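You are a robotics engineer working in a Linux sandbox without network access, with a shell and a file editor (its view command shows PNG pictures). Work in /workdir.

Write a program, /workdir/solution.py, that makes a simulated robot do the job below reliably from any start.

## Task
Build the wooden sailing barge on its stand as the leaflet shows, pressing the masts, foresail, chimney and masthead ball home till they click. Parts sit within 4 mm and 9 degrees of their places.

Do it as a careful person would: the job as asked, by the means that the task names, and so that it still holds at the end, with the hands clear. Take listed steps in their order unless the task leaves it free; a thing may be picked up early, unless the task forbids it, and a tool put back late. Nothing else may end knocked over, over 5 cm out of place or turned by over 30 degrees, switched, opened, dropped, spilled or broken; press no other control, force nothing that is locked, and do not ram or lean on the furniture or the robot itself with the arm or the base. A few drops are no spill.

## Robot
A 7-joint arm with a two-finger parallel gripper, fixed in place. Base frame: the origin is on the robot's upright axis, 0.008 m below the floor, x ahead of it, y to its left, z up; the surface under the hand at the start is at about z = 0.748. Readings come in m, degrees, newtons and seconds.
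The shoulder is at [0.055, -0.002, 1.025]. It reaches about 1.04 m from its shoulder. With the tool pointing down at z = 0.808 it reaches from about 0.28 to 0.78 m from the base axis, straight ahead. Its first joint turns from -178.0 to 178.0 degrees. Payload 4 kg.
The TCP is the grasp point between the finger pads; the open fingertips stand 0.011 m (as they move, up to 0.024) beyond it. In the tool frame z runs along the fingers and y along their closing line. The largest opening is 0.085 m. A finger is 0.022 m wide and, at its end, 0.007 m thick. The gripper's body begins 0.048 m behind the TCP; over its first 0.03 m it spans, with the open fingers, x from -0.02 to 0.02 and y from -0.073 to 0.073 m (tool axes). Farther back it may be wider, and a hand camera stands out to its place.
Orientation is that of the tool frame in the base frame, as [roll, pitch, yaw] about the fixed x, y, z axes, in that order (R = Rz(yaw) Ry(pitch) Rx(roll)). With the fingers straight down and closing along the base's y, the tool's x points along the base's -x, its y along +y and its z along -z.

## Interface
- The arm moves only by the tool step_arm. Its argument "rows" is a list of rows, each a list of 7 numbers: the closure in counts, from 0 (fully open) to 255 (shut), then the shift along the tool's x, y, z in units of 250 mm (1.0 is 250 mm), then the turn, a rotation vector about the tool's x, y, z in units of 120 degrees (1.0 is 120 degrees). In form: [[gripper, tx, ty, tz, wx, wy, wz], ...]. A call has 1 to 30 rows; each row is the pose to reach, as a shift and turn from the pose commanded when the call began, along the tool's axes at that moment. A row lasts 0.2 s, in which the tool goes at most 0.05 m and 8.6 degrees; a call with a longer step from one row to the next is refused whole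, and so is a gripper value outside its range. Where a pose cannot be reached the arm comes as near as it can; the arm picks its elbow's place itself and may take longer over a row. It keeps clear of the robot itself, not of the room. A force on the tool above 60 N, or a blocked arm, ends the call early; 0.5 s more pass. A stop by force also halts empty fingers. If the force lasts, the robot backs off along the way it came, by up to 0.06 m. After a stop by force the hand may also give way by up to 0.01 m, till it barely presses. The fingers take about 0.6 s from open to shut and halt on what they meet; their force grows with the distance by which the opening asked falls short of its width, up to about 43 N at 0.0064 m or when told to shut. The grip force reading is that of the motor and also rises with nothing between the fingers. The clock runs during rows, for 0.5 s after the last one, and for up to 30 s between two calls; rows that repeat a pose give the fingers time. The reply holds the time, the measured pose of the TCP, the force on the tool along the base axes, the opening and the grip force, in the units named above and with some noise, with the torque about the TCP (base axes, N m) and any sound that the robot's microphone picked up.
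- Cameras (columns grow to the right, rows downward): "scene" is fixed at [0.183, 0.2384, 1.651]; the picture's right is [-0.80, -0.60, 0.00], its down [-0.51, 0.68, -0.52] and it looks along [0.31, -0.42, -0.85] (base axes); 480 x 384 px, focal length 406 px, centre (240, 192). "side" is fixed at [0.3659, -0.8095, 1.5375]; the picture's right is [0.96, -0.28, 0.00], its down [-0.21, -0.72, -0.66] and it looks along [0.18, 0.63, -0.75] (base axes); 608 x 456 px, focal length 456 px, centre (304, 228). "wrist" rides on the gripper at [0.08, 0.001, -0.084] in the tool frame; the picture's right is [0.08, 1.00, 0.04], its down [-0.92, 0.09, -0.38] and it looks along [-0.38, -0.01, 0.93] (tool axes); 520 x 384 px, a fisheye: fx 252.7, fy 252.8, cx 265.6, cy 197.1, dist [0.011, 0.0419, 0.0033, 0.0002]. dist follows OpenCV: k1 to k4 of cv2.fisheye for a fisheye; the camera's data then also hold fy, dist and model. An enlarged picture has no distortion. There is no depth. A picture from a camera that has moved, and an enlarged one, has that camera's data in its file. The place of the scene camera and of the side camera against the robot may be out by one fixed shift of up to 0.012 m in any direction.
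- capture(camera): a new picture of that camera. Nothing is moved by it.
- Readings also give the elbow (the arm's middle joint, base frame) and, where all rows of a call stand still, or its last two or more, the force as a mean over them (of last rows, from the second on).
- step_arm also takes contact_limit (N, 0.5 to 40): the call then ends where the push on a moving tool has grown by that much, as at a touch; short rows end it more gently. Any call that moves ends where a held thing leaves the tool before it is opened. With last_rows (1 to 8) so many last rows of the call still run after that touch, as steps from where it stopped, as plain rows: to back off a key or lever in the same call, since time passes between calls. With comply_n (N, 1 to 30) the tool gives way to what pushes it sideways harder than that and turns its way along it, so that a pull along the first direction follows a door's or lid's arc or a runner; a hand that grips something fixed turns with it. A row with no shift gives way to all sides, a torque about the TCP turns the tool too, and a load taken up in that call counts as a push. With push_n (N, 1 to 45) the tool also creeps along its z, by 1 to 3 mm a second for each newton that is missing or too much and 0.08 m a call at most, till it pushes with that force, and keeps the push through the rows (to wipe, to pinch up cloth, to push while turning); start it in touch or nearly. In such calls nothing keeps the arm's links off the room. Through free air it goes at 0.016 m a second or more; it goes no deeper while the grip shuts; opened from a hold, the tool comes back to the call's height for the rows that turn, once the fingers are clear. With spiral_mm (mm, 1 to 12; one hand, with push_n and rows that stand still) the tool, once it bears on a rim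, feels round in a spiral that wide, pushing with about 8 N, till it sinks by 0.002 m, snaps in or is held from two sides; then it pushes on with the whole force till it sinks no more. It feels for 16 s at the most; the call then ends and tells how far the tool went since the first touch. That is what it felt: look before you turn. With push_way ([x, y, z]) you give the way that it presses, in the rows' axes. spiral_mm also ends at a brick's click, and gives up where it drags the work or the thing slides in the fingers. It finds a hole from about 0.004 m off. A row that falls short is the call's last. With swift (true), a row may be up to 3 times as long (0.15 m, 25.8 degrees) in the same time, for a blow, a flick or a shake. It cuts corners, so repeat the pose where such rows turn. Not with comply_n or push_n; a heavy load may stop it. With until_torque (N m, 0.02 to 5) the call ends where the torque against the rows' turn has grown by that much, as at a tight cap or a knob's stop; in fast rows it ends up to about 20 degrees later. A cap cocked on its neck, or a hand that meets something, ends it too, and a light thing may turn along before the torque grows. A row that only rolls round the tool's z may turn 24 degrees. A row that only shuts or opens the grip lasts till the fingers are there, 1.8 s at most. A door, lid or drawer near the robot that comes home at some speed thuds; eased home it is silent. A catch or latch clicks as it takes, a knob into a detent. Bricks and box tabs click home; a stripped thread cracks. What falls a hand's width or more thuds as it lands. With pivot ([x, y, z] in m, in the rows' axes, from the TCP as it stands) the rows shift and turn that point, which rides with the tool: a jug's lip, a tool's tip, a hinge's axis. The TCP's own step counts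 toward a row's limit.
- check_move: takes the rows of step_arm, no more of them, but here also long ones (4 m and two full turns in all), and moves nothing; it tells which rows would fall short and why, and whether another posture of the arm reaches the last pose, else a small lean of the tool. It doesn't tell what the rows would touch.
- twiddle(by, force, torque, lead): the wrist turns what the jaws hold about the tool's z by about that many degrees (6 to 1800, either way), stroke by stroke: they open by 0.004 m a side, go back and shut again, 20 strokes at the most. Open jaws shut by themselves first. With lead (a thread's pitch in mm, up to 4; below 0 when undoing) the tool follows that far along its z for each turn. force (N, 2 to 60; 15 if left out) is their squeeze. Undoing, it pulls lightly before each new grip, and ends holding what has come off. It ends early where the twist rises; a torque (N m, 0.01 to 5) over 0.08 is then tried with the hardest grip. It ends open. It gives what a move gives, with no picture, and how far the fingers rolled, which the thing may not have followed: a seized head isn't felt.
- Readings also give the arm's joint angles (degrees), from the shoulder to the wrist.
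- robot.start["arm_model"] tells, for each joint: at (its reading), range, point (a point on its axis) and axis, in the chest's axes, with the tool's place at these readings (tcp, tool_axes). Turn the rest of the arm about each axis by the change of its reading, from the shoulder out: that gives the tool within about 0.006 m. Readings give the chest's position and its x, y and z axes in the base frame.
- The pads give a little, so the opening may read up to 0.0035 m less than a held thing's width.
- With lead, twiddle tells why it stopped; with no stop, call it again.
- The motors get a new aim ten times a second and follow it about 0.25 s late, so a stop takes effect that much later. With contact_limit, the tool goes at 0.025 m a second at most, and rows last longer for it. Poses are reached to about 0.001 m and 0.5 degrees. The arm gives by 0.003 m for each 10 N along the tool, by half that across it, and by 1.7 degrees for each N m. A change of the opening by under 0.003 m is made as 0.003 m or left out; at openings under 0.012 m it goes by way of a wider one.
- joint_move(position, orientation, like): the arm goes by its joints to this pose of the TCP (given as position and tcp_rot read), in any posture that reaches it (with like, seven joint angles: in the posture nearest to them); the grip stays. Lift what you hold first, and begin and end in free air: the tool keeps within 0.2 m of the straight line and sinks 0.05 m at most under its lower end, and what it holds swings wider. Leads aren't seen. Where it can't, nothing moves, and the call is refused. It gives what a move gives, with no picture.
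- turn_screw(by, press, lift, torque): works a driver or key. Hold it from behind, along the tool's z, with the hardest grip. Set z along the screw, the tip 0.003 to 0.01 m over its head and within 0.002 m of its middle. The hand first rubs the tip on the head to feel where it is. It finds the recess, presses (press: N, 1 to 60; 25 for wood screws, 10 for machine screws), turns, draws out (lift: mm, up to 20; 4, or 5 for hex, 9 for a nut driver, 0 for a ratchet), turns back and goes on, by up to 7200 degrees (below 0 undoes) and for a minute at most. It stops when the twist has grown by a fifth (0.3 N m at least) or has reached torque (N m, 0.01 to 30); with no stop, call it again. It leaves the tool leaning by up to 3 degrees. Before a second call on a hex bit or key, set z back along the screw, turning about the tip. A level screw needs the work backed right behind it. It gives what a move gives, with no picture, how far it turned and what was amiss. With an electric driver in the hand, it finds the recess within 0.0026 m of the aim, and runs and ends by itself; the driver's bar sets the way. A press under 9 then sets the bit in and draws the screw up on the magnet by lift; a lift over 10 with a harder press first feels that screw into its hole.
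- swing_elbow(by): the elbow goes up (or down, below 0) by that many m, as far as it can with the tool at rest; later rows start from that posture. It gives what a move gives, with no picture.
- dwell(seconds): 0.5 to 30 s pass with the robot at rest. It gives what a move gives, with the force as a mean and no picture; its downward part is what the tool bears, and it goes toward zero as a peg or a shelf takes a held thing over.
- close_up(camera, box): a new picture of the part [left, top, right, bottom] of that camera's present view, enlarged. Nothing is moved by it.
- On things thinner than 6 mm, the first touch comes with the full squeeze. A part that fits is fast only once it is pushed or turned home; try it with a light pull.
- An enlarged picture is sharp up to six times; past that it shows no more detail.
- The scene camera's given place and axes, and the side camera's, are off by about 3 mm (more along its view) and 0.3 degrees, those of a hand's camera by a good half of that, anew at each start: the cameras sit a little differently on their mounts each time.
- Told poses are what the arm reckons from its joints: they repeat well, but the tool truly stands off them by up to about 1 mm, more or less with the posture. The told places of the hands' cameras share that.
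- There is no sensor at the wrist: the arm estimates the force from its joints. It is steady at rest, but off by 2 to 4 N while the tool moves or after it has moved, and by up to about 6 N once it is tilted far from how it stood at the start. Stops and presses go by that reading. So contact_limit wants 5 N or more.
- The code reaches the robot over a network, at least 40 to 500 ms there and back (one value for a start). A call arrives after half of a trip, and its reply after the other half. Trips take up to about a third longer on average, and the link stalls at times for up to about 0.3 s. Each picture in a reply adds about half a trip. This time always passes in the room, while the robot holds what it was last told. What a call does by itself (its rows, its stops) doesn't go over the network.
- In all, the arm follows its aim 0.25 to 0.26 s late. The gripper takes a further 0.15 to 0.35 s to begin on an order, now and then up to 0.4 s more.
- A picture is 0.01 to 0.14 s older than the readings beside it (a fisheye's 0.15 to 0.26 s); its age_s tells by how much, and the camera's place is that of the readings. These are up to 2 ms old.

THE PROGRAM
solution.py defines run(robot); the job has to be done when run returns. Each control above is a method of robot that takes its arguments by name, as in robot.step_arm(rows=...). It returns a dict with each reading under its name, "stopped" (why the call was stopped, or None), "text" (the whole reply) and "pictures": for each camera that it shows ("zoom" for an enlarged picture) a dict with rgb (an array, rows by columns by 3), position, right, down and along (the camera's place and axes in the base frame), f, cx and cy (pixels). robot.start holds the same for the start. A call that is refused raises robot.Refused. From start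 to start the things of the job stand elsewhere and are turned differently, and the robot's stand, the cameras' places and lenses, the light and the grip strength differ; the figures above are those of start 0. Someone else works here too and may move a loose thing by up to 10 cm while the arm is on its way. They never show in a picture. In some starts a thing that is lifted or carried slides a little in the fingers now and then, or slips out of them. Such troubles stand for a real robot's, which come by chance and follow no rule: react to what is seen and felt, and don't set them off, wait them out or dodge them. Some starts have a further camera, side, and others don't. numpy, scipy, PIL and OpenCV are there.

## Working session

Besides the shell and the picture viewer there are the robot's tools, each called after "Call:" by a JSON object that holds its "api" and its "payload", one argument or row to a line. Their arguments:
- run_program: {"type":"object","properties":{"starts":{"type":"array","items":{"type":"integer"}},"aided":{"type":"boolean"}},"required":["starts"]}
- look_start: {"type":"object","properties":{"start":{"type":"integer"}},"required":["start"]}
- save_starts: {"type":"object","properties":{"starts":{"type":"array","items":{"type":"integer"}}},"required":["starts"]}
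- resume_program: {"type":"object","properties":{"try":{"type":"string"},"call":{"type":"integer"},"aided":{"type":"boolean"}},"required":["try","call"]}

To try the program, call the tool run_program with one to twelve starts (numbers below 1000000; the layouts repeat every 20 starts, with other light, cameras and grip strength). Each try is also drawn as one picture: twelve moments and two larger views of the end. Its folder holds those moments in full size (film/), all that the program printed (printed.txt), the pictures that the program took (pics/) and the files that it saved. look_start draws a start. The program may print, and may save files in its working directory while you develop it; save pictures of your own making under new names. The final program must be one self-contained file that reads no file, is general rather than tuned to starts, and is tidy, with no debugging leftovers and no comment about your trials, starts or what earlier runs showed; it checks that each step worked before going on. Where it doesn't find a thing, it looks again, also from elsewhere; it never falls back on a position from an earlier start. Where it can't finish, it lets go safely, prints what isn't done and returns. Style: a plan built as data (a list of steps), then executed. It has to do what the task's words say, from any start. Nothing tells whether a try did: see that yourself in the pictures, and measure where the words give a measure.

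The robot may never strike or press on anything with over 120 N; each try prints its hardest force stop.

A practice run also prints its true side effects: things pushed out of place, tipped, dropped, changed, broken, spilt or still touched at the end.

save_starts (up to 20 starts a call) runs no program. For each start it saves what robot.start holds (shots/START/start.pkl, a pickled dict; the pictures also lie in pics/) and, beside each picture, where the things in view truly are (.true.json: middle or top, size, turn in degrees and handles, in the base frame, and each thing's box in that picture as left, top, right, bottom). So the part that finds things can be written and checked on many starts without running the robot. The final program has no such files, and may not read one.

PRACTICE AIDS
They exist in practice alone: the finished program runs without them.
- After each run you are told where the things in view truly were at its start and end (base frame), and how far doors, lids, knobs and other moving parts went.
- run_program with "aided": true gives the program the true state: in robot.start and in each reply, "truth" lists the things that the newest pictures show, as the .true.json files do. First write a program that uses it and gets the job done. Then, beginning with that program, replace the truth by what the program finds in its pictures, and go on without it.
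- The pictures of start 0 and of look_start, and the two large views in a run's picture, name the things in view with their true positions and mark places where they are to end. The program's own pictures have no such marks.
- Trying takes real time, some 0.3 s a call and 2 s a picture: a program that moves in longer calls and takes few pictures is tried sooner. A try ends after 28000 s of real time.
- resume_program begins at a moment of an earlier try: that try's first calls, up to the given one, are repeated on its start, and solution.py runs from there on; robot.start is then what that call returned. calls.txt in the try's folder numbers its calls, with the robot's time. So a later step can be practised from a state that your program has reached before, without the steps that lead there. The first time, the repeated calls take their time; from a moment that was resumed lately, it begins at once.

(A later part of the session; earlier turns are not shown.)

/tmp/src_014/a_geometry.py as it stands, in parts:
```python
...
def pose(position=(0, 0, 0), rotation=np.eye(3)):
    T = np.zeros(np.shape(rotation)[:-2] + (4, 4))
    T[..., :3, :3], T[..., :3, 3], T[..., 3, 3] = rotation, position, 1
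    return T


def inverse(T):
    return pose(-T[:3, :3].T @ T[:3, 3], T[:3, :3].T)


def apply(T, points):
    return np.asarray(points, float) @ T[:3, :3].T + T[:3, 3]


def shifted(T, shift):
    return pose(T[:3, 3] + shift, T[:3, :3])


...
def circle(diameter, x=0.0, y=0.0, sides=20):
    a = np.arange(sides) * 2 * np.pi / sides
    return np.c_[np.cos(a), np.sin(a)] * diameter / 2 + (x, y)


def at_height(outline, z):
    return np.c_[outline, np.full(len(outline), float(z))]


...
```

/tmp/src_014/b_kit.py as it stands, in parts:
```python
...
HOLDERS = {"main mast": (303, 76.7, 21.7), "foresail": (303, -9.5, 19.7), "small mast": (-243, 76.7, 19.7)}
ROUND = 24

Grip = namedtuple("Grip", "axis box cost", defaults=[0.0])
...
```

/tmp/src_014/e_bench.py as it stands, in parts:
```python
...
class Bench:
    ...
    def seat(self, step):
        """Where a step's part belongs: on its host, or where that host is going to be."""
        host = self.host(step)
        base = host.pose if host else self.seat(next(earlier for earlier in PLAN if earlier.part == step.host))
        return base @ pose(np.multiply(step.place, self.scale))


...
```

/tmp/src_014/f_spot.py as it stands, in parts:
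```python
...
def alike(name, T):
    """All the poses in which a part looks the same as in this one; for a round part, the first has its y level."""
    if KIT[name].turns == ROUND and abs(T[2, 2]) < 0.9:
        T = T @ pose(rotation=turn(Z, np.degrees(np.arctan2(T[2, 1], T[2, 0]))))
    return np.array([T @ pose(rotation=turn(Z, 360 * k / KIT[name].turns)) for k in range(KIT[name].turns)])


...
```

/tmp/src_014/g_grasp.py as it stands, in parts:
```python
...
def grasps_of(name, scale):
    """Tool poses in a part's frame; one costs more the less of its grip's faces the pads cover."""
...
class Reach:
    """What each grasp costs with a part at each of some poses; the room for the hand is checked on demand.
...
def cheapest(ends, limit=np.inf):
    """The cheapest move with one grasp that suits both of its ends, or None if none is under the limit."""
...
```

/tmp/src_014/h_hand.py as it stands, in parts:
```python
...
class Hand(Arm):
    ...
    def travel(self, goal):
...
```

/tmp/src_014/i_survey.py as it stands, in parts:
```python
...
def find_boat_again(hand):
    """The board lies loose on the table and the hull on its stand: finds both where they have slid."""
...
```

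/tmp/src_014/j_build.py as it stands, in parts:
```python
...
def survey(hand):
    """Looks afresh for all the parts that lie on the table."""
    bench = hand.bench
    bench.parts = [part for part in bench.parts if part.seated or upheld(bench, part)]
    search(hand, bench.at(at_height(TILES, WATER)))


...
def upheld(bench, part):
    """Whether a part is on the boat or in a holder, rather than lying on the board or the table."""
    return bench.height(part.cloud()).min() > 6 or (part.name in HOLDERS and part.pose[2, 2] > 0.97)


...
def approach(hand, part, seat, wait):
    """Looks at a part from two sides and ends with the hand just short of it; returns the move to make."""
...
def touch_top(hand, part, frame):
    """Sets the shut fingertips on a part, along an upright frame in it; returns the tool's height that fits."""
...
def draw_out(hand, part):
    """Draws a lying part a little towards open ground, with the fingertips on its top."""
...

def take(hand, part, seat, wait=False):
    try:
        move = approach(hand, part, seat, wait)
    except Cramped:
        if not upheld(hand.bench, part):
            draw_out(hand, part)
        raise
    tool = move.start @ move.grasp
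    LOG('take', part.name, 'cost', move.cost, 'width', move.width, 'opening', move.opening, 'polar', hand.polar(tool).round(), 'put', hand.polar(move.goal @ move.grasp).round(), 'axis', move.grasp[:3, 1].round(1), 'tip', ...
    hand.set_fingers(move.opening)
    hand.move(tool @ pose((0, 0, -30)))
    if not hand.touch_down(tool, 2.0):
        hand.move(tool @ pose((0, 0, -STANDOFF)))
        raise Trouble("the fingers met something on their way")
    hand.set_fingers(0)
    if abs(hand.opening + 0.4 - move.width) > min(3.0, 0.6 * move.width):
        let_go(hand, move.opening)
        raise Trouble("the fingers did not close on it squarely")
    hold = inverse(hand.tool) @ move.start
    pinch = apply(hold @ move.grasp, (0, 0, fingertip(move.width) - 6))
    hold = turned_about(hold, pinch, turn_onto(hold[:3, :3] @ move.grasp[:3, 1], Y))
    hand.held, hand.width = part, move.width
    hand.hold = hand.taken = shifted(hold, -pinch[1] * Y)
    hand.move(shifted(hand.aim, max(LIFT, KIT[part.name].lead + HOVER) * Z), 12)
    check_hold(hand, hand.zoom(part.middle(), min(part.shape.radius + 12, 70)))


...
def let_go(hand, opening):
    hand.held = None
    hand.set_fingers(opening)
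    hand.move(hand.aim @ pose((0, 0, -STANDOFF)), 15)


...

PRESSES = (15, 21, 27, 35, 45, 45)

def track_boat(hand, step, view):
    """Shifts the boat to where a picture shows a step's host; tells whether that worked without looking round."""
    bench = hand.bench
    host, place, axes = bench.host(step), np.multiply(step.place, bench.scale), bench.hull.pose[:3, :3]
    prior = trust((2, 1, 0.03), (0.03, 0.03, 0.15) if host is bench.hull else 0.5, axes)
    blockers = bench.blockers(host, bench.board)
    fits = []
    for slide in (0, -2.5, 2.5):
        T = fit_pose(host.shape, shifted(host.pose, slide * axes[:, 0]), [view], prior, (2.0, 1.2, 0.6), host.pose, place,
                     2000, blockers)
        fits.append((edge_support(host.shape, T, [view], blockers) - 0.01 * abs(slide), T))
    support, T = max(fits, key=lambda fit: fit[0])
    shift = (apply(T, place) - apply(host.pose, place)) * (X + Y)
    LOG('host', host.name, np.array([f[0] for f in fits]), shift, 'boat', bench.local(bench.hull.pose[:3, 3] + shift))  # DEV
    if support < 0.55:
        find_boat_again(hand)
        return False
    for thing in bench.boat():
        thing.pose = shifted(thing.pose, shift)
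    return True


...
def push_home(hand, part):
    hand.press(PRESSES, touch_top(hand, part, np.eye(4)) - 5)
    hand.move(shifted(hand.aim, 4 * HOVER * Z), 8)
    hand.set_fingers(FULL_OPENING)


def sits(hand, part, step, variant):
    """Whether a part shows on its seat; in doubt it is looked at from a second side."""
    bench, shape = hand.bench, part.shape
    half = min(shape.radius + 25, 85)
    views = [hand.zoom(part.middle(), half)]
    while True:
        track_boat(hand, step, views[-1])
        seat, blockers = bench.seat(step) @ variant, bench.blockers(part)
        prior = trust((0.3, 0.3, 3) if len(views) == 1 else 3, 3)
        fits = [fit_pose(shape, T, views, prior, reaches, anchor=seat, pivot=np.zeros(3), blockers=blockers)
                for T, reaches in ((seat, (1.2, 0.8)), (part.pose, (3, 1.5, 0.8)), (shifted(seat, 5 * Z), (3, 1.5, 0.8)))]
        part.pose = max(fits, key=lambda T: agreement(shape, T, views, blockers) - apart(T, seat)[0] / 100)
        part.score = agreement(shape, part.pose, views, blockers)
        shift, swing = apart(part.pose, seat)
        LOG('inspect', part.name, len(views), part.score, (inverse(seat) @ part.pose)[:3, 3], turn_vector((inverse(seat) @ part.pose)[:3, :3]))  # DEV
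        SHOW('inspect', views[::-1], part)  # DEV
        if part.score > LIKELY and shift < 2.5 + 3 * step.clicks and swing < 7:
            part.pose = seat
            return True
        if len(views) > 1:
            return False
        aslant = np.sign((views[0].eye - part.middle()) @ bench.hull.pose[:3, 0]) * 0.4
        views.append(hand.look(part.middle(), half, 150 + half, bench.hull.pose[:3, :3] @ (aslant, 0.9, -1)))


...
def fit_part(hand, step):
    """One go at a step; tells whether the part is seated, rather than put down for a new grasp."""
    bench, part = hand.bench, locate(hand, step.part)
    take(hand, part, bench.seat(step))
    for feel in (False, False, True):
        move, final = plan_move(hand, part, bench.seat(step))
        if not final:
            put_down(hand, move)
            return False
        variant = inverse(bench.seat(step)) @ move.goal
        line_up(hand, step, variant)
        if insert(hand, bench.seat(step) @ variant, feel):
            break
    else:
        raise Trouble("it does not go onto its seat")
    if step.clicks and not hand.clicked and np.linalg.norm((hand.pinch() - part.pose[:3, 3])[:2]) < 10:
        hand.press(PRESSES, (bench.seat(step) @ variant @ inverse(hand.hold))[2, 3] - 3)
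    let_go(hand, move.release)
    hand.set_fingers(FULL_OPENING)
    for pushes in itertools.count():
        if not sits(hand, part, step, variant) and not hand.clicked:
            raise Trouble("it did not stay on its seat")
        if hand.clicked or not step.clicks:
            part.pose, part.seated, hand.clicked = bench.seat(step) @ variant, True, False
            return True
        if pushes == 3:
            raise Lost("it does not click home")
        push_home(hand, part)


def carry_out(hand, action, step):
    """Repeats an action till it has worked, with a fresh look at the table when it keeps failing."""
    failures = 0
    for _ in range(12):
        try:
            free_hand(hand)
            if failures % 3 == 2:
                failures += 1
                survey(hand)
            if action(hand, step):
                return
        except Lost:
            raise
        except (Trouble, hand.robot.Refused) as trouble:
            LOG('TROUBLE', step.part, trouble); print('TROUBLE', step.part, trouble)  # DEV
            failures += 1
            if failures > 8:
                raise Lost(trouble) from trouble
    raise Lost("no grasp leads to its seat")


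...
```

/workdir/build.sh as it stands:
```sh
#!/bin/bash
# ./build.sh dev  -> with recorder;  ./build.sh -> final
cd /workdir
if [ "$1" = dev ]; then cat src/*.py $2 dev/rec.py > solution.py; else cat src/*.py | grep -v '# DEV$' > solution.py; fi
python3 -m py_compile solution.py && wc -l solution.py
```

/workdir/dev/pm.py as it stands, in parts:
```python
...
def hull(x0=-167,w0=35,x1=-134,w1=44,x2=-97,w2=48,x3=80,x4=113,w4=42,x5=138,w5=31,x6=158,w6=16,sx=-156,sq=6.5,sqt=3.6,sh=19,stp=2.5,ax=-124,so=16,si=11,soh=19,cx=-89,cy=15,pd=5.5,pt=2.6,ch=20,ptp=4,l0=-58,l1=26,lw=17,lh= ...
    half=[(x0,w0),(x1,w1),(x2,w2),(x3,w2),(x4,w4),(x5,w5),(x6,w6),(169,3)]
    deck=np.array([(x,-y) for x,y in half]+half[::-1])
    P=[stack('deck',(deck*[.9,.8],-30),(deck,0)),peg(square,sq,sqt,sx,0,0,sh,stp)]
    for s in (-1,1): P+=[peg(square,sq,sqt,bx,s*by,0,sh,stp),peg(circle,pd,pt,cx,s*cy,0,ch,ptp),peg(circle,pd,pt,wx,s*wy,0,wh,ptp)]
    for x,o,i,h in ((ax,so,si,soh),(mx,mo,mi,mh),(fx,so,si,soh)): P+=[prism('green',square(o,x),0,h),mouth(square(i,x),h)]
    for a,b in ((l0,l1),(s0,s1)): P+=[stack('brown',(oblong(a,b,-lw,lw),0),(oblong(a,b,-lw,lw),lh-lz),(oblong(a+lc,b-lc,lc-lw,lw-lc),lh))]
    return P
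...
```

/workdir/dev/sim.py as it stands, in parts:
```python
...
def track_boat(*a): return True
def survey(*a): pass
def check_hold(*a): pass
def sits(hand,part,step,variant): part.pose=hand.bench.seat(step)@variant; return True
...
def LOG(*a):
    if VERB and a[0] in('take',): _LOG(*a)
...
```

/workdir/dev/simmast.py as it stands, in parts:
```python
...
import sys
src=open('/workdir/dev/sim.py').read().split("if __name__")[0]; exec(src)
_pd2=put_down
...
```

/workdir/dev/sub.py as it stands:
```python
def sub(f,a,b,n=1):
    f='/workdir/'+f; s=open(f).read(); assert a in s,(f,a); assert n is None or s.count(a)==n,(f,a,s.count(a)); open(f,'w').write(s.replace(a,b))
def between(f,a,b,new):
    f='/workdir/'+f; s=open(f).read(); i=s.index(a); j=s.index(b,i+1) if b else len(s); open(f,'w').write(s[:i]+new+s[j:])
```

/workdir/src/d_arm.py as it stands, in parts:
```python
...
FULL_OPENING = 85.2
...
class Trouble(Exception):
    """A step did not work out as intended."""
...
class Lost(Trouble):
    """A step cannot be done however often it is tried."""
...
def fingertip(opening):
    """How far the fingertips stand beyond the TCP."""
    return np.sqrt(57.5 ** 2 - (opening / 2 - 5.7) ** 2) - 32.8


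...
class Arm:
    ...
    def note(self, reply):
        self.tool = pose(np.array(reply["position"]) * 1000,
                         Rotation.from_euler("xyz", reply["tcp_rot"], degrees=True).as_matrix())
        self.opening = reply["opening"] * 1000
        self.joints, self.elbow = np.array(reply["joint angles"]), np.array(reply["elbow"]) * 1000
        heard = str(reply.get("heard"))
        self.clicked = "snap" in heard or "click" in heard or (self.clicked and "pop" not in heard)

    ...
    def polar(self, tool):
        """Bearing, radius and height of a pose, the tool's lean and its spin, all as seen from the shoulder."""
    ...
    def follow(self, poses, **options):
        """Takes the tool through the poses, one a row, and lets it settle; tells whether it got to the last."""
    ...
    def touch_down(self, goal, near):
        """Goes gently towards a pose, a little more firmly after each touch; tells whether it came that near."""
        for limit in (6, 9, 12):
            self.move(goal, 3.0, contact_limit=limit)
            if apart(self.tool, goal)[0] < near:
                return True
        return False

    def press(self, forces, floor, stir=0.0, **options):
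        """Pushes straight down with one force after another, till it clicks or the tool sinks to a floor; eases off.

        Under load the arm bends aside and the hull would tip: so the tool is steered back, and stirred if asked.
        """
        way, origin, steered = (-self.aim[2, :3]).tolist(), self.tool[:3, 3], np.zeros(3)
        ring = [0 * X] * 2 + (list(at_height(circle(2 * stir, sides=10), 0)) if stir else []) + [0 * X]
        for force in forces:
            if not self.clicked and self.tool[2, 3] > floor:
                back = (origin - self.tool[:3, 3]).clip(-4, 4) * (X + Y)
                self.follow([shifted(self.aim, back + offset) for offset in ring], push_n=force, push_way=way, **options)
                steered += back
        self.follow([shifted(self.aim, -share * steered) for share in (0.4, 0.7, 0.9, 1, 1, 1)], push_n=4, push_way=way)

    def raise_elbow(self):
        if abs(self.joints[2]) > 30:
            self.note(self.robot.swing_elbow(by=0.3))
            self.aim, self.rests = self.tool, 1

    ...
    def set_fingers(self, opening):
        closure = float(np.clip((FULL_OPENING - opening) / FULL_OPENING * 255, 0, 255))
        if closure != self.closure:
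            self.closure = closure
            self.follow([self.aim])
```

Call:
{"api": "resume_program", "payload": {
  "try": "014_start9",
  "call": 432
}}

```text
start 9: the program ran to its end; ended at 787 s after 9 calls; force stops 0; side effects: the hand isn't clear of barge fore; picture: runs/016_start9/film.png
truly, at the start (base frame, m): rudder middle [0.599, 0.153, 0.773], turned 161.0 degrees; leeboard middle [0.619, 0.33, 0.75], turned 136.0 degrees; leeboard middle [0.538, -0.295, 0.759], turned 30.0 degrees; deck cabin middle [0.529, 0.17, 0.766], turned 143.0 degrees; long hatch cover middle [0.617, -0.084, 0.765], turned 72.0 degrees; toy barrel middle [0.466, -0.082, 0.753], turned -30.0 degrees; toy barrel middle [0.497, -0.215, 0.751], turned 81.0 degrees; toy barrel middle [0.648, -0.259, 0.762], turned -156.0 degrees; toy barrel middle [0.524, -0.052, 0.762], turned -110.0 degrees; short hatch cover middle [0.6, -0.191, 0.764], turned 19.0 degrees; lifebuoy middle [0.536, -0.157, 0.755], turned -8.0 degrees; windlass middle [0.413, 0.009, 0.751], turned 7.0 degrees; topsail middle [0.699, 0.251, 0.765], turned -140.0 degrees; stove chimney middle [0.467, 0.281, 0.749], turned 42.0 degrees; small mast middle [0.785, 0.26, 0.803], turned -87.0 degrees; main mast middle [0.812, -0.284, 0.839], turned -87.0 degrees
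truly, at the end (base frame, m): rudder middle [0.703, 0.163, 0.795], turned -85.0 degrees; leeboard middle [0.674, -0.001, 0.795], turned -85.0 degrees; leeboard middle [0.761, 0.006, 0.795], turned -85.0 degrees; deck cabin middle [0.711, 0.076, 0.818], turned 95.0 degrees; long hatch cover middle [0.718, 0.002, 0.817], turned -85.0 degrees; toy barrel middle [0.717, 0.014, 0.83], turned -51.0 degrees; toy barrel middle [0.715, 0.037, 0.83], turned 134.0 degrees; toy barrel middle [0.721, -0.033, 0.83], turned -126.0 degrees; toy barrel middle [0.718, -0.009, 0.83], turned 59.0 degrees; short hatch cover middle [0.727, -0.1, 0.816], turned 95.0 degrees; lifebuoy middle [0.727, -0.1, 0.823], turned -153.0 degrees; windlass middle [0.73, -0.138, 0.812], turned 95.0 degrees; topsail middle [0.699, 0.252, 0.765], turned -140.0 degrees; stove chimney middle [0.711, 0.076, 0.837], turned 55.0 degrees; small mast middle [0.785, 0.26, 0.803], turned -87.0 degrees; main mast middle [0.812, -0.284, 0.839], turned -87.0 degrees
[ 726.7 -180.8  873.7] [0.2, -0.7, 2.9]
[ 727.5 -180.9  873.4] [-1.4, -1.4, 11.8] None None
[ 727.5 -181.2  873.1] [-1.3, -1.0, 17.2] None None
[ 727.5 -184.5  871.1] [-0.9, -4.4, 21.0] None None
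[ 727.5 -182.4  871.7] [-1.2, -6.2, 26.5] None None
[ 727.6 -184.5  870.6] [-1.1, -8.9, 29.5] None None
[ 727.3 -182.9  871.4] [-1.5, -11.8, 34.1] None None
[ 729.2 -183.9  874. ] [-1.8, -1.6, 5.8] None stopped in row 15: the arm was blocked; the commanded pose is now the measured one
[ 732.5 -196.3  851.7] [-6.7, -11.8, 38.8] snap None
[ 733.6 -195.4  849.4] [0.7, -1.5, -1.6] None None
```

Call:
{"api": "resume_program", "payload": {
  "try": "014_start10",
  "call": 507
}}

```text
start 10: the program ran to its end; ended at 943 s after 5 calls; force stops 0; side effects: barge fore is still touched; picture: runs/017_start10/film.png
truly, at the start (base frame, m): rudder middle [0.598, -0.009, 0.77], turned 60.0 degrees; leeboard middle [0.527, 0.147, 0.754], turned 176.0 degrees; leeboard middle [0.536, -0.331, 0.758], turned -174.0 degrees; deck cabin middle [0.489, 0.033, 0.761], turned 69.0 degrees; long hatch cover middle [0.483, -0.091, 0.761], turned -25.0 degrees; toy barrel middle [0.391, -0.158, 0.752], turned -75.0 degrees; toy barrel middle [0.533, -0.012, 0.76], turned -169.0 degrees; toy barrel middle [0.453, -0.335, 0.752], turned -175.0 degrees; toy barrel middle [0.503, -0.514, 0.752], turned -152.0 degrees; short hatch cover middle [0.373, -0.237, 0.754], turned -165.0 degrees; lifebuoy middle [0.489, -0.401, 0.754], turned -114.0 degrees; windlass middle [0.567, -0.232, 0.758], turned 171.0 degrees; topsail middle [0.755, 0.039, 0.763], turned -44.0 degrees; stove chimney middle [0.641, 0.211, 0.748], turned -162.0 degrees; small mast middle [0.778, 0.102, 0.798], turned -94.0 degrees; main mast middle [0.743, -0.4, 0.831], turned -94.0 degrees
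truly, at the end (base frame, m): rudder middle [0.698, 0.012, 0.79], turned -94.0 degrees; leeboard middle [0.647, -0.133, 0.791], turned -94.0 degrees; leeboard middle [0.728, -0.139, 0.791], turned -94.0 degrees; deck cabin middle [0.693, -0.068, 0.812], turned 86.0 degrees; long hatch cover middle [0.688, -0.136, 0.811], turned 86.0 degrees; toy barrel middle [0.689, -0.126, 0.823], turned 5.0 degrees; toy barrel middle [0.687, -0.147, 0.823], turned -165.0 degrees; toy barrel middle [0.691, -0.104, 0.823], turned 58.0 degrees; toy barrel middle [0.686, -0.169, 0.823], turned -93.0 degrees; short hatch cover middle [0.681, -0.232, 0.81], turned -94.0 degrees; lifebuoy middle [0.681, -0.232, 0.817], turned -20.0 degrees; windlass middle [0.679, -0.267, 0.806], turned -94.0 degrees; topsail middle [0.362, -0.388, 0.754], turned 45.0 degrees; stove chimney middle [0.693, -0.068, 0.83], turned 10.0 degrees; small mast middle [0.778, 0.102, 0.798], turned -94.0 degrees; main mast middle [0.743, -0.399, 0.831], turned -94.0 degrees
[ 675.8 -299.3  864.3] [-1.6, 2.4, 3.8]
[ 677.6 -300.9  863.7] [-2.3, 1.6, 11.9] None None
[ 676.  -300.   863.6] [-2.1, 0.5, 17.0] None None
[ 677.3 -299.7  863.5] [-1.7, 0.2, 21.8] None None
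[ 675.8 -301.4  861.8] [-2.9, -0.9, 26.8] snap None
[ 676.3 -301.   862.9] [-0.4, -0.4, 3.8] None None
```

```bash
cd /workdir && cat > /tmp/e4.py <<'E'
exec(open('/workdir/dev/sub.py').read())
between('src/d_arm.py','    def press(','    def raise_elbow','''    def press(self, forces, floor, stir=0.0, **options):
        """Pushes straight down with one force after another, till it clicks, sinks to a floor or tips; eases off.

        Under load the arm bends aside, which would jam a peg: so the tool is steered back, and stirred if asked.
        """
        way, origin, unloaded, steered = (-self.aim[2, :3]).tolist(), self.tool[:3, 3], self.force, np.zeros(3)
        ring = [0 * X] * 2 + (list(at_height(circle(2 * stir, sides=10), 0)) if stir else []) + [0 * X]
        for force in forces:
            if self.clicked or self.tool[2, 3] < floor or np.linalg.norm((self.force - unloaded)[:2]) > 6.5:
                break
            back = (origin - self.tool[:3, 3]).clip(-3, 3) * (X + Y)
            self.follow([shifted(self.aim, back + offset) for offset in ring], push_n=force, push_way=way, **options)
            steered += back
        self.follow([shifted(self.aim, -share * steered) for share in (0.3, 0.5, 0.7, 0.8, 0.8, 0.8)], push_n=4, push_way=way)

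''')
sub('src/d_arm.py','''        self.opening = reply["opening"] * 1000
''','''        self.opening, self.force = reply["opening"] * 1000, np.array(reply["force"])
''')
between('src/j_build.py','def take(','    hold = inverse(hand.tool)','''def close_on(hand, move):
    """Goes the last bit of the way to a move's grasp and shuts the fingers."""
    tool = move.start @ move.grasp
    hand.set_fingers(move.opening)
    hand.move(tool @ pose((0, 0, -30)))
    if not hand.touch_down(tool, 2.0):
        hand.move(tool @ pose((0, 0, -STANDOFF)))
        raise Trouble("the fingers met something on their way")
    hand.set_fingers(0)
    if abs(hand.opening + 0.4 - move.width) > min(3.0, 0.6 * move.width):
        let_go(hand, move.opening)
        raise Trouble("the fingers did not close on it squarely")


def take(hand, part, seat, wait=False):
    try:
        move = approach(hand, part, seat, wait)
    except Cramped:
        if not upheld(hand.bench, part):
            draw_out(hand, part)
        raise
    LOG('take', part.name, 'cost', move.cost, 'width', move.width, 'opening', move.opening, 'polar', hand.polar(move.start @ move.grasp).round(), 'put', hand.polar(move.goal @ move.grasp).round(), 'axis', move.grasp[:3, 1].round(1), 'tip', apply(move.grasp, (0, 0, fingertip(move.width))).round())  # DEV
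    close_on(hand, move)
''')
sub('src/j_build.py','PRESSES = (15, 21, 27, 35, 45, 45)','PRESSES = (13, 19, 25, 31, 38, 45, 45)\nSTIR = 1.0')
sub('src/j_build.py','hand.press(PRESSES, touch_top(hand, part, np.eye(4)) - 5)','hand.press(PRESSES, touch_top(hand, part, np.eye(4)) - 5, STIR)')
sub('src/j_build.py','inverse(hand.hold))[2, 3] - 3)','inverse(hand.hold))[2, 3] - 3, STIR)')
sub('src/j_build.py','''def sits(''','''def slide_boat(hand, part, offset):
    """Draws the boat with its newest part along the stand, till it lies by an offset ahead of its proper place."""
    bench = hand.bench
    boat, way = {part, *bench.boat()}, (bench.at(offset * X) - bench.hull.pose[:3, 3]) * (X + Y)
    moves = (cheapest([Reach(hand, thing, alike(thing.name, thing.pose), grasps_of(thing.name, bench.scale))])
             for thing in boat if thing.name in HANDLES and np.linalg.norm(way) > 3)
    move = min(filter(None, moves), key=lambda move: move.cost, default=None)
    if move:
        hand.travel(move.start @ move.grasp @ pose((0, 0, -STANDOFF)))
        close_on(hand, move)
        before = hand.tool
        for _ in range(2):
            hand.move(shifted(before, way), 3, contact_limit=15)
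        LOG('slide', way, (hand.tool - before)[:3, 3], move.cost, move.width)  # DEV
        for thing in boat:
            thing.pose = shifted(thing.pose, (hand.tool - before)[:3, 3] * (X + Y))
        let_go(hand, move.opening)
        hand.set_fingers(FULL_OPENING)
        find_boat_again(hand)
    return bool(move)


def sits(''')
between('src/j_build.py','    for pushes in itertools.count():','def carry_out','''    for pushes in itertools.count():
        if not sits(hand, part, step, variant) and not hand.clicked:
            raise Trouble("it did not stay on its seat")
        if hand.clicked or not step.clicks:
            break
        if pushes == 4:
            raise Lost("it does not click home")
        if pushes and step.host == "hull" and abs(step.place[0]) > CRADLE:
            slide_boat(hand, part, -np.sign(step.place[0]) * 28)
            part.pose = bench.seat(step) @ variant
        push_home(hand, part)
    part.pose, part.seated, hand.clicked = bench.seat(step) @ variant, True, False
    for _ in range(2):
        with contextlib.suppress(Trouble):
            slide_boat(hand, part, 0)
    return True


''')
sub('src/j_build.py','''        find_boat_again(hand)
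    return bool(move)
''','''        find_boat_again(hand)
''')
sub('src/b_kit.py','ROUND = 24\n','''CRADLE = 95.0
HANDLES = ("deck cabin", "small mast")
ROUND = 24
''')
sub('dev/sim.py',"def survey(*a): pass","def survey(*a): pass\ndef find_boat_again(*a): pass")
E
python3 /tmp/e4.py && ./build.sh dev; grep -h 'scene camera' runs/014*/log.txt; python3 dev/holds.py 014 2>&1 | cut -c1-200 | tail -30; for f in runs/014*/log.txt; do grep 'boat \[' $f | tail -1 | sed 's/.*boat//'; done | tr -d '\n'
```

```text
2021 solution.py
scene camera 0.72 [ 6.88  6.56 -1.05] [ 0.05 -0.04 -0.02]
scene camera 0.77 [ 1.52 -6.95  5.31] [-0.02  0.04 -0.03]
scene camera 0.77 [2.64 3.58 3.46] [ 0.19  0.07 -0.19]
scene camera 0.78 [15.32  4.33  7.18] [ 0.06  0.08 -0.02]
scene camera 0.73 [-6.59 -2.81 10.86] [ 0.19  0.08 -0.15]
scene camera 0.78 [ 4.03 -4.4   4.54] [ 0.03 -0.   -0.12]
scene camera 0.80 [2.26 7.72 3.45] [-0.07  0.01  0.12]
scene camera 0.77 [-3.53 12.39  8.3 ] [-0.04  0.01  0.17]
Traceback (most recent call last):
  File "/workdir/dev/holds.py", line 8, in <module>
    N+=1; v=[np.array(x.split(),float) for x in re.findall(r'\[([^]]*)\]',l)]
             ~~~~~~~~^^^^^^^^^^^^^^^^^
ValueError: could not convert string to float: '0.93,'
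 [-0.47  0.91 -0.  ] [ 0.58 -0.87  0.01] [-1.01 -0.01 -0.  ] [-0.9  -0.99 -0.  ] [ 0.01  0.8  -0.  ] [ 0.15  0.38 -0.  ] [-0.9  -0.97  0.  ] [-1.8   1.52 -0.  ]
```

```bash
cd /workdir && sed -i 's/np.linalg.norm(way) > 3)/np.linalg.norm(way) > 3.5)/' src/j_build.py && cat > dev/holds.py <<'E'
import re,glob,sys,numpy as np
for d in sorted(glob.glob('/workdir/runs/%s_start*'%sys.argv[1])):
    N=0;n=0;S=[]
    for l in open(d+'/log.txt'):
        m=re.match(r'\s+#(\d+)',l)
        if m: n=m.group(1)
        if not l.startswith('hold'): continue
        N+=1; v=[np.array(x.replace(',',' ').split(),float) for x in re.findall(r'\[([^]]*)\]',l)]
        if len(v[1])>1 and v[1][1]>20: S.append(v[0][1])
        if np.linalg.norm(v[2])>1.5 or np.linalg.norm(v[3])>2.5 or (len(v)>4 and np.linalg.norm(v[4])>2.3): print('  #'+n,re.sub(' +',' ',l[5:].strip()))
    print(d.split('/')[-1],N,'scene sees',len(S),np.percentile(S or [0],[0,10,50]).round(2))
E
python3 dev/holds.py 014; grep -h '^watch' runs/014*/log.txt | tr -d '[]' | awk '{n++; d=sqrt($2*$2+$3*$3+$4*$4); s+=d; if(d>1.5)b++; if(d>m)m=d} END{print n,s/n,b,m}'; grep -h '^insert' runs/014*/log.txt | tr -d '[]' | awk '$NF>2.2 || $NF<-2.2'
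```

```text
  #111 port leeboard [0.81, 0.56] [219, 61] 0.80 slid [-1.56 0.07 1.71] turned [ 0.66 2.87 -0.39] vs truth [ 0.2 -0.5 -0.9]
  #116 port leeboard [0.86, 0.09] [187, 64] 0.85 slid [ 1.79 -0.25 -1.77] turned [-0.22 -3.08 0.25] vs truth [ 0.6 -0.2 -0.7]
  #387 barrel [0.95, 0.36] [154, 90] 0.89 slid [ 1.15 -0.19 -1.68] turned [-0.13 -0.68 -0.03] vs truth [ 0.3 -0.9 1.1]
  #455 chimney [0.81, 0.18] [94, 33] 0.69 slid [-0.25 -0.2 0.4 ] turned [0.47 4.16 0.83] vs truth [ 0.3 -0.9 -0.1]
  #458 chimney [0.84, 0.59] [91, 39] 0.80 slid [-0.19 -0.09 -0.1 ] turned [ 0.26 -3.75 0.71] vs truth [-0.1 -0.2 -0. ]
  #467 chimney [0.82, 0.75] [89, 38] 0.84 slid [-0.12 -0.03 -0.13] turned [ 0.29 -2.87 0.69] vs truth [ 0.3 -0.4 -0.6]
014_start10 46 scene sees 43 [0.09 0.36 0.68]
  #77 topsail [0.74, 0.68] [162, 173] 0.77 slid [-1.19 -0.35 -3.26] turned [ 0.36 -0.1 0.43] vs truth [-1.5 0.3 2.3]
  #140 starboard leeboard [0.83, 0.47] [120, 124] 0.73 slid [ 0.61 -0.43 -2.04] turned [-0.55 2.51 -0.24] vs truth [ 0.9 -0.4 2.8]
  #163 starboard leeboard [0.84, 0.62] [100, 124] 0.84 slid [ 0.84 -0.49 -1.16] turned [0.28 0.11 0.1 ] vs truth [0.3 0.3 0.6]
  #515 main mast [0.81, 0.64] [45, 174] 0.76 slid [ 0.54 -0.57 -1.47] turned [ 0.29 -0.01 -0.1 ] vs truth [-0.7 0.1 2.2]
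  #530 main mast [0.87, 0.68] [43, 169] 0.76 slid [-0.02 0.03 -0.02] turned [-0.01 -0.03 0.03] vs truth [-0.5 0.5 2.4]
  #537 main mast [0.87, 0.71] [43, 173] 0.78 slid [ 0.01 -0.03 0.01] turned [ 0.02 -0.05 0. ] vs truth [0.2 0.3 2.3]
014_start11 64 scene sees 42 [0.08 0.27 0.64]
  #557 masthead ball [0.99, 0.0] [48, 0] 0.99 slid [ 0.09 -0.22 0.1 ] turned [-0.06 -3.36 0.03] vs truth
  #564 masthead ball [0.9, 0.86] [47, 8] 0.89 slid [ 0.05 -0.21 0.14] turned [ 0.07 -2.89 0.06] vs truth
014_start12 57 scene sees 51 [0.34 0.54 0.75]
  #139 starboard leeboard [0.89, 0.85] [188, 117] 0.88 slid [0.14 0.23 0.2 ] turned [-0.26 -3.11 -0.11] vs truth [-0.3 0.5 0.6]
  #142 starboard leeboard [0.88, 0.84] [189, 120] 0.86 slid [0.17 0.22 0.2 ] turned [-0.23 -2.99 -0.11] vs truth [-0.4 0.7 0.6]
  #209 short hatch cover [0.76, 0.0] [127, 0] 0.90 slid [-1.55 0.18 1.11] turned [0.03 0.74 0.03] vs truth [-0.5 -0.1 -0.4]
  #213 short hatch cover [0.77, 0.62] [135, 73] 0.79 slid [ 1.03 0.05 -1.55] turned [-0.08 -4.13 0.08] vs truth [0.3 0.3 0.3]
  #318 deck cabin [0.3, 0.0] [115, 0] 0.52 slid [ 9.41 -0.07 2.63] turned [-0.37 42.94 0.48] vs truth [-5.9 12.8 27.2]
  #579 chimney [0.75, 0.28] [129, 85] 0.70 slid [ 0.98 0.22 -1.31] turned [0.05 0.61 0.1 ] vs truth [-0.1 0.6 -0.2]
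  #723 masthead ball [1.0, 0.0] [43, 0] 1.00 slid [-0.14 0.25 -0.06] turned [ 0.09 -2.81 -0.02] vs truth
  #727 masthead ball [0.95, 0.68] [44, 24] 0.85 slid [-0.11 0.31 -0.09] turned [ 0.01 -3.24 -0. ] vs truth
014_start15 59 scene sees 50 [0.27 0.52 0.74]
  #178 short hatch cover [0.71, 0.71] [120, 69] 0.76 slid [-1.28 -0.2 0.15] turned [-0.81 -3.21 0.09] vs truth [-0.8 -0.5 -0.2]
  #181 short hatch cover [0.82, 0.58] [121, 84] 0.76 slid [ 0.06 -0.05 0.04] turned [ 0.28 3.06 -0.11] vs truth [-0. -0.8 -0.1]
  #185 short hatch cover [0.81, 0.67] [121, 74] 0.80 slid [ 0.12 -0.08 0.12] turned [ 0.12 3.11 -0.26] vs truth [ 0.4 -1.7 -0.8]
  #277 barrel [0.92, 0.11] [141, 35] 0.83 slid [-1.44 -0.36 0.8 ] turned [ 0.53 -0.4 -0.08] vs truth [-0.2 -0.6 -1.1]
  #528 masthead ball [0.82, 0.36] [44, 13] 0.87 slid [ 0.2 -0.33 -0.62] turned [-0.13 -8.67 -0.04] vs truth
014_start2 58 scene sees 44 [0.11 0.32 0.7 ]
  #117 port leeboard [0.79, 0.6] [148, 46] 0.81 slid [-1.77 -0.31 2.03] turned [ 0.11 0.85 -0.32] vs truth [ 0.2 -0. -2.3]
  #120 port leeboard [0.84, 0.56] [145, 54] 0.81 slid [-0.01 -0.01 0.01] turned [ 0.02 -0.2 -0. ] vs truth [ 0.9 0.2 -2.2]
  #414 chimney [0.84, 0.07] [126, 39] 0.77 slid [-0.65 -0.01 1.39] turned [-0.04 1.02 0.02] vs truth [-0.2 -1.2 -1.5]
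  #548 masthead ball [0.99, 0.0] [50, 15] 0.84 slid [ 2.24 0.02 -1.78] turned [ 0. -10.05 0. ] vs truth
014_start6 59 scene sees 50 [0.04 0.32 0.72]
  #186 rudder [0.9, 0.18] [197, 193] 0.66 slid [-1.38 0.17 1.59] turned [-0.05 -2.2 -0.9 ] vs truth [ 0.8 1.7 -2.6]
  #190 rudder [0.84, 0.39] [202, 96] 0.85 slid [ 1.72 -0.05 -0.61] turned [-0.27 -0.73 0.32] vs truth [ 1.3 -1. -0. ]
  #231 short hatch cover [0.73, 0.0] [120, 0] 0.87 slid [-1.98 -0.02 2.03] turned [-0.02 0.7 -0.07] vs truth [-0.7 1.6 -1.3]
  #234 short hatch cover [0.85, 0.17] [123, 156] 0.72 slid [ 1.26 0.04 -2.37] turned [ 0.25 -1.54 0.02] vs truth [ 0.5 -1.2 0.4]
  #353 barrel [0.9, 0.0] [163, 0] 0.90 slid [ 1.07 -0. 0.77] turned [0.02 2.49 0.37] vs truth [-0.2 -1. -1. ]
  #396 barrel [0.86, 0.36] [178, 120] 0.79 slid [ 0.47 -0.07 -0.52] turned [0.66 4.15 0.7 ] vs truth [ 0.3 -0.6 0.5]
  #460 chimney [0.82, 0.23] [133, 57] 0.69 slid [-0.3 -0.07 0.4 ] turned [-0.19 1.72 -0.41] vs truth [ 1.9 -1.3 -0.3]
  #545 small mast [0.69, 0.73] [158, 151] 0.89 slid [-1.11 -0.08 1.87] turned [-0.87 -1.17 0.04] vs truth [ 0.9 -0.5 -0.8]
  #548 small mast [0.84, 0.6] [104, 161] 0.91 slid [ 1.69 0.19 -2.03] turned [ 0.1 0.01 -0.27] vs truth [ 0.8 -1.3 1.2]
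  #573 topsail [0.84, 0.41] [205, 109] 0.94 slid [-1.37 0.04 2.52] turned [ 1.04 -0.05 -0.09] vs truth [ 1.6 -0.3 -0.4]
  #601 masthead ball [0.95, 0.0] [51, 0] 0.95 slid [ 0.37 -0.04 0.31] turned [ 0.06 -3.14 0.06] vs truth
  #604 masthead ball [0.95, 0.0] [52, 0] 0.95 slid [ 0.35 -0.08 0.31] turned [ 0.1 -5.52 0.06] vs truth
014_start8 64 scene sees 50 [0.17 0.36 0.72]
  #110 starboard leeboard [0.62, 0.68] [105, 195] 0.72 slid [-0.81 0.51 0.84] turned [-0.49 -0.6 -0.51] vs truth [ 0.9 -2.2 -0.6]
  #113 starboard leeboard [0.8, 0.17] [97, 85] 0.70 slid [ 1.04 -0.1 -1.47] turned [0.57 0.39 0.4 ] vs truth [ 0.3 -0.4 0.8]
  #284 barrel [0.91, 0.15] [150, 45] 0.79 slid [ 1.09 -0.23 -1.74] turned [ 0.89 1.28 -0.02] vs truth [ 1.3 -1.5 1. ]
  #287 barrel [0.89, 0.28] [143, 53] 0.94 slid [-1.8 0.15 1.65] turned [-0.43 -1.06 0.05] vs truth [ 0.3 -0.5 -0. ]
  #312 barrel [0.94, 0.18] [149, 52] 0.81 slid [-1.77 -0.05 1.89] turned [-0.16 0.4 0.04] vs truth [-0.6 0.5 -1.8]
014_start9 43 scene sees 42 [0.1  0.17 0.68]
450 0.303832 3 1.69027
insert main mast off  0.43  0.74 19.34
insert main mast off -0.05  0.76 19.47
insert main mast off -0.8   4.81  3.36
insert topsail off -0.28  0.88 36.06
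insert topsail off  0.21  0.95 36.26
insert small mast off  0.55 -0.67  2.34
insert main mast off  0.19 -0.03  2.31
insert small mast off  0.22 -0.08  2.44
insert small mast off  0.29 -0.12  2.46
insert topsail off 0.05 0.09 2.43
insert masthead ball off 0.37 0.14 2.43
insert topsail off -0.02  0.97  2.25
insert masthead ball off -0.03 -0.65  2.83
insert main mast off -0.01  0.08  2.67
insert small mast off  0.43 -0.29  3.02
```

```bash
cd /workdir && ./build.sh dev && wc -l src/* && cat src/d_arm.py
```

```text
2021 solution.py
   236 src/a_geometry.py
   145 src/b_kit.py
   195 src/c_vision.py
   172 src/d_arm.py
   166 src/e_bench.py
   194 src/f_spot.py
   195 src/g_grasp.py
   135 src/h_hand.py
    69 src/i_survey.py
   454 src/j_build.py
  1961 total
# ---------------------------------------------------------------- the arm and the hand

UPPER_ARM, FOREARM, WRIST_TO_TCP = 420.8, 314.3, 309.5
FULL_OPENING = 85.2
SLACK = 8.0
DOWNWARD = turn(X, 180)


class Trouble(Exception):
    """A step did not work out as intended."""


class Cramped(Trouble):
    """No grasp has room."""


class Lost(Trouble):
    """A step cannot be done however often it is tried."""


def ramp(value, start, end):
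    """Nothing up to start, rising to one at end, and infinite beyond."""
    share = (value - start) / (end - start)
    return np.where(share > 1, np.inf, np.maximum(share, 0) ** 2)


def fingertip(opening):
    """How far the fingertips stand beyond the TCP."""
    return np.sqrt(57.5 ** 2 - (opening / 2 - 5.7) ** 2) - 32.8


def finger_boxes(opening):
    half, tip = opening / 2, fingertip(opening)
    boxes = np.array([(-11, 11, half, half + 7.5, tip - 38, tip), (-8, 8, half, half + 14, tip - 45, tip - 4),
                      (-20, 20, min(half + 2, 8), half + 32, -60, tip - 38)]).reshape(-1, 3, 2)
    return np.concatenate([boxes, np.sort(boxes * [[1], [-1], [1]])])


def box_corners(boxes):
    return np.stack([boxes[:, range(3), ends] for ends in itertools.product((0, 1), repeat=3)], 1)


class Arm:
    """Moves the tool, and knows which poses suit the arm and how much room the hand takes."""

    def __init__(self, robot):
        self.robot = robot
        self.clicked = False
        self.note(robot.start)
        self.aim, self.rests = self.tool, 1
        self.closure = 0.0
        self.shoulder = (np.array(robot.start["chest position"]) + robot.start["arm_model"]["point"][0] * (X + Y)) * 1000
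        x, y, z = apply(inverse(self.tool), np.array(robot.start["pictures"]["wrist"]["position"]) * 1000)
        self.body = np.array([(-22, 22, -75, 75, -95, -46), (-41, 41, -48, 48, -145, -62), (-52, 52, -52, 52, -350, -138),
                              (35, 96, -50, 50, -176, -128), (-63, -35, -18, 18, -125, -75),
                              (35, x + 26, y - 21, y + 21, -128, z + 13)]).reshape(-1, 3, 2)

    def note(self, reply):
        self.tool = pose(np.array(reply["position"]) * 1000,
                         Rotation.from_euler("xyz", reply["tcp_rot"], degrees=True).as_matrix())
        self.opening, self.force = reply["opening"] * 1000, np.array(reply["force"])
        self.joints, self.elbow = np.array(reply["joint angles"]), np.array(reply["elbow"]) * 1000
        heard = str(reply.get("heard"))
        self.clicked = "snap" in heard or "click" in heard or (self.clicked and "pop" not in heard)

    def boxes(self, opening):
        return np.concatenate([finger_boxes(opening), self.body])

    def joints_for(self, tools):
        """The joint angles, with the elbow straight up, for one tool pose or an array of them."""
        def twist(a, b, axis):
            return np.arctan2((np.cross(a, b) * axis).sum(-1), (a * b).sum(-1))

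        ahead = tools[..., :3, 2]
        x, y, z = np.moveaxis(tools[..., :3, 3] - WRIST_TO_TCP * ahead - self.shoulder, -1, 0)
        bearing, out = np.arctan2(y, x), np.hypot(x, y)
        bend = np.arccos(np.clip((out ** 2 + z ** 2 - UPPER_ARM ** 2 - FOREARM ** 2) / (2 * UPPER_ARM * FOREARM), -1, 1))
        stoop = np.arctan2(out, z) - np.arctan2(FOREARM * np.sin(bend), UPPER_ARM + FOREARM * np.cos(bend))
        outward = np.stack([np.cos(bearing), np.sin(bearing), 0 * x], -1)
        forearm = np.sin(stoop + bend)[..., None] * outward + np.cos(stoop + bend)[..., None] * Z
        hinge = unit(np.cross(forearm, ahead))
        return np.degrees(np.stack([bearing, stoop, 0 * x, bend, twist(np.cross(Z, outward), hinge, -forearm),
                                    twist(forearm, ahead, hinge), twist(hinge, -tools[..., :3, 1], -ahead)], -1))

    def strain(self, tools, slack=0.0):
        """Zero for easy poses, growing towards the arm's limits, and infinite beyond; slack widens the limits."""
        _, stoop, _, bend, swivel, flex, roll = np.moveaxis(self.joints_for(tools), -1, 0)
        ranges = [(bend, 50, 20), (bend, 118, 133), (stoop + bend, 170, 190), (abs(swivel), 90, 135), (flex, 32, 14),
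                  (flex, 96, 110), (abs(roll), 115, 155)]
        return 1.5 * sum(ramp(value, easy, limit + slack * np.sign(limit - easy)) for value, easy, limit in ranges)

    def polar(self, tool):
        """Bearing, radius and height of a pose, the tool's lean and its spin, all as seen from the shoulder."""
        x, y, _ = tool[:3, 3] - self.shoulder
        bearing = np.degrees(np.arctan2(y, x))
        rotation = turn(Z, -bearing) @ tool[:3, :3]
        lean = turn_onto(-Z, rotation[:, 2])
        front = lean.T @ rotation[:, 0]
        spin = np.degrees(np.arctan2(front[1], front[0]))
        spin += 360 * np.round((self.joints_for(tool)[6] - spin) / 360)
        return np.r_[bearing, np.hypot(x, y), tool[2, 3], turn_vector(lean)[:2], spin]

    def from_polar(self, values):
        bearing, radius, height, roll, pitch, spin = np.atleast_2d(values).T
        swing = Rotation.from_rotvec(bearing[:, None] * Z, degrees=True)
        lean = Rotation.from_rotvec(np.c_[roll, pitch, 0 * roll], degrees=True)
        return pose(swing.apply(np.c_[radius, 0 * radius, height]) + self.shoulder * (X + Y),
                    (swing * lean * Rotation.from_rotvec(spin[:, None] * Z, degrees=True)).as_matrix() @ DOWNWARD)

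    def follow(self, poses, **options):
        """Takes the tool through the poses, one a row, and lets it settle; tells whether it got to the last."""
        poses = list(poses) + [poses[-1]] * 2
        for rows in np.array_split(poses, (len(poses) - 1) // 30 + 1):
            steps = inverse(self.aim) @ rows
            reply = self.robot.step_arm(rows=[np.r_[self.closure, T[:3, 3] / 250, turn_vector(T[:3, :3]) / 120].tolist()
                                              for T in steps], **options)
            self.note(reply)
            self.aim = self.aim @ steps[-1]
            shift, swing = apart(self.aim, self.tool)
            if reply["stopped"] or shift > 6 or swing > 3 or "push_n" in options:
                self.aim, self.rests = self.tool, 0
                return False
            self.rests += 1
            self.aim = between(self.aim, self.tool, max(1 / self.rests, 0.25 if shift < 1.3 else 1))
        return True

    def move(self, goal, stride=25.0, **options):
        shift, swing = apart(self.aim, goal)
        count = int(max(shift / stride, swing / 7.5)) + 1
        return self.follow([between(self.aim, goal, (k + 1) / count) for k in range(count)], **options)

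    def touch_down(self, goal, near):
        """Goes gently towards a pose, a little more firmly after each touch; tells whether it came that near."""
        for limit in (6, 9, 12):
            self.move(goal, 3.0, contact_limit=limit)
            if apart(self.tool, goal)[0] < near:
                return True
        return False

    def press(self, forces, floor, stir=0.0, **options):
        """Pushes straight down with one force after another, till it clicks, sinks to a floor or tips; eases off.

        Under load the arm bends aside, which would jam a peg: so the tool is steered back, and stirred if asked.
        """
        way, origin, unloaded, steered = (-self.aim[2, :3]).tolist(), self.tool[:3, 3], self.force, np.zeros(3)
        ring = [0 * X] * 2 + (list(at_height(circle(2 * stir, sides=10), 0)) if stir else []) + [0 * X]
        for force in forces:
            if self.clicked or self.tool[2, 3] < floor or np.linalg.norm((self.force - unloaded)[:2]) > 6.5:
                break
            back = (origin - self.tool[:3, 3]).clip(-3, 3) * (X + Y)
            self.follow([shifted(self.aim, back + offset) for offset in ring], push_n=force, push_way=way, **options)
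            steered += back
        self.follow([shifted(self.aim, -share * steered) for share in (0.3, 0.5, 0.7, 0.8, 0.8, 0.8)], push_n=4, push_way=way)

    def raise_elbow(self):
        if abs(self.joints[2]) > 30:
            self.note(self.robot.swing_elbow(by=0.3))
            self.aim, self.rests = self.tool, 1

    def jump(self, goal):
        """Goes by the joints, ending with the elbow up."""
        self.note(self.robot.joint_move(position=(goal[:3, 3] / 1000).tolist(), like=self.joints_for(goal).tolist(),
                                        orientation=Rotation.from_matrix(goal[:3, :3]).as_euler("xyz", degrees=True).tolist()))
        self.aim, self.rests = self.tool, 1

    def set_fingers(self, opening):
        closure = float(np.clip((FULL_OPENING - opening) / FULL_OPENING * 255, 0, 255))
        if closure != self.closure:
            self.closure = closure
            self.follow([self.aim])
```

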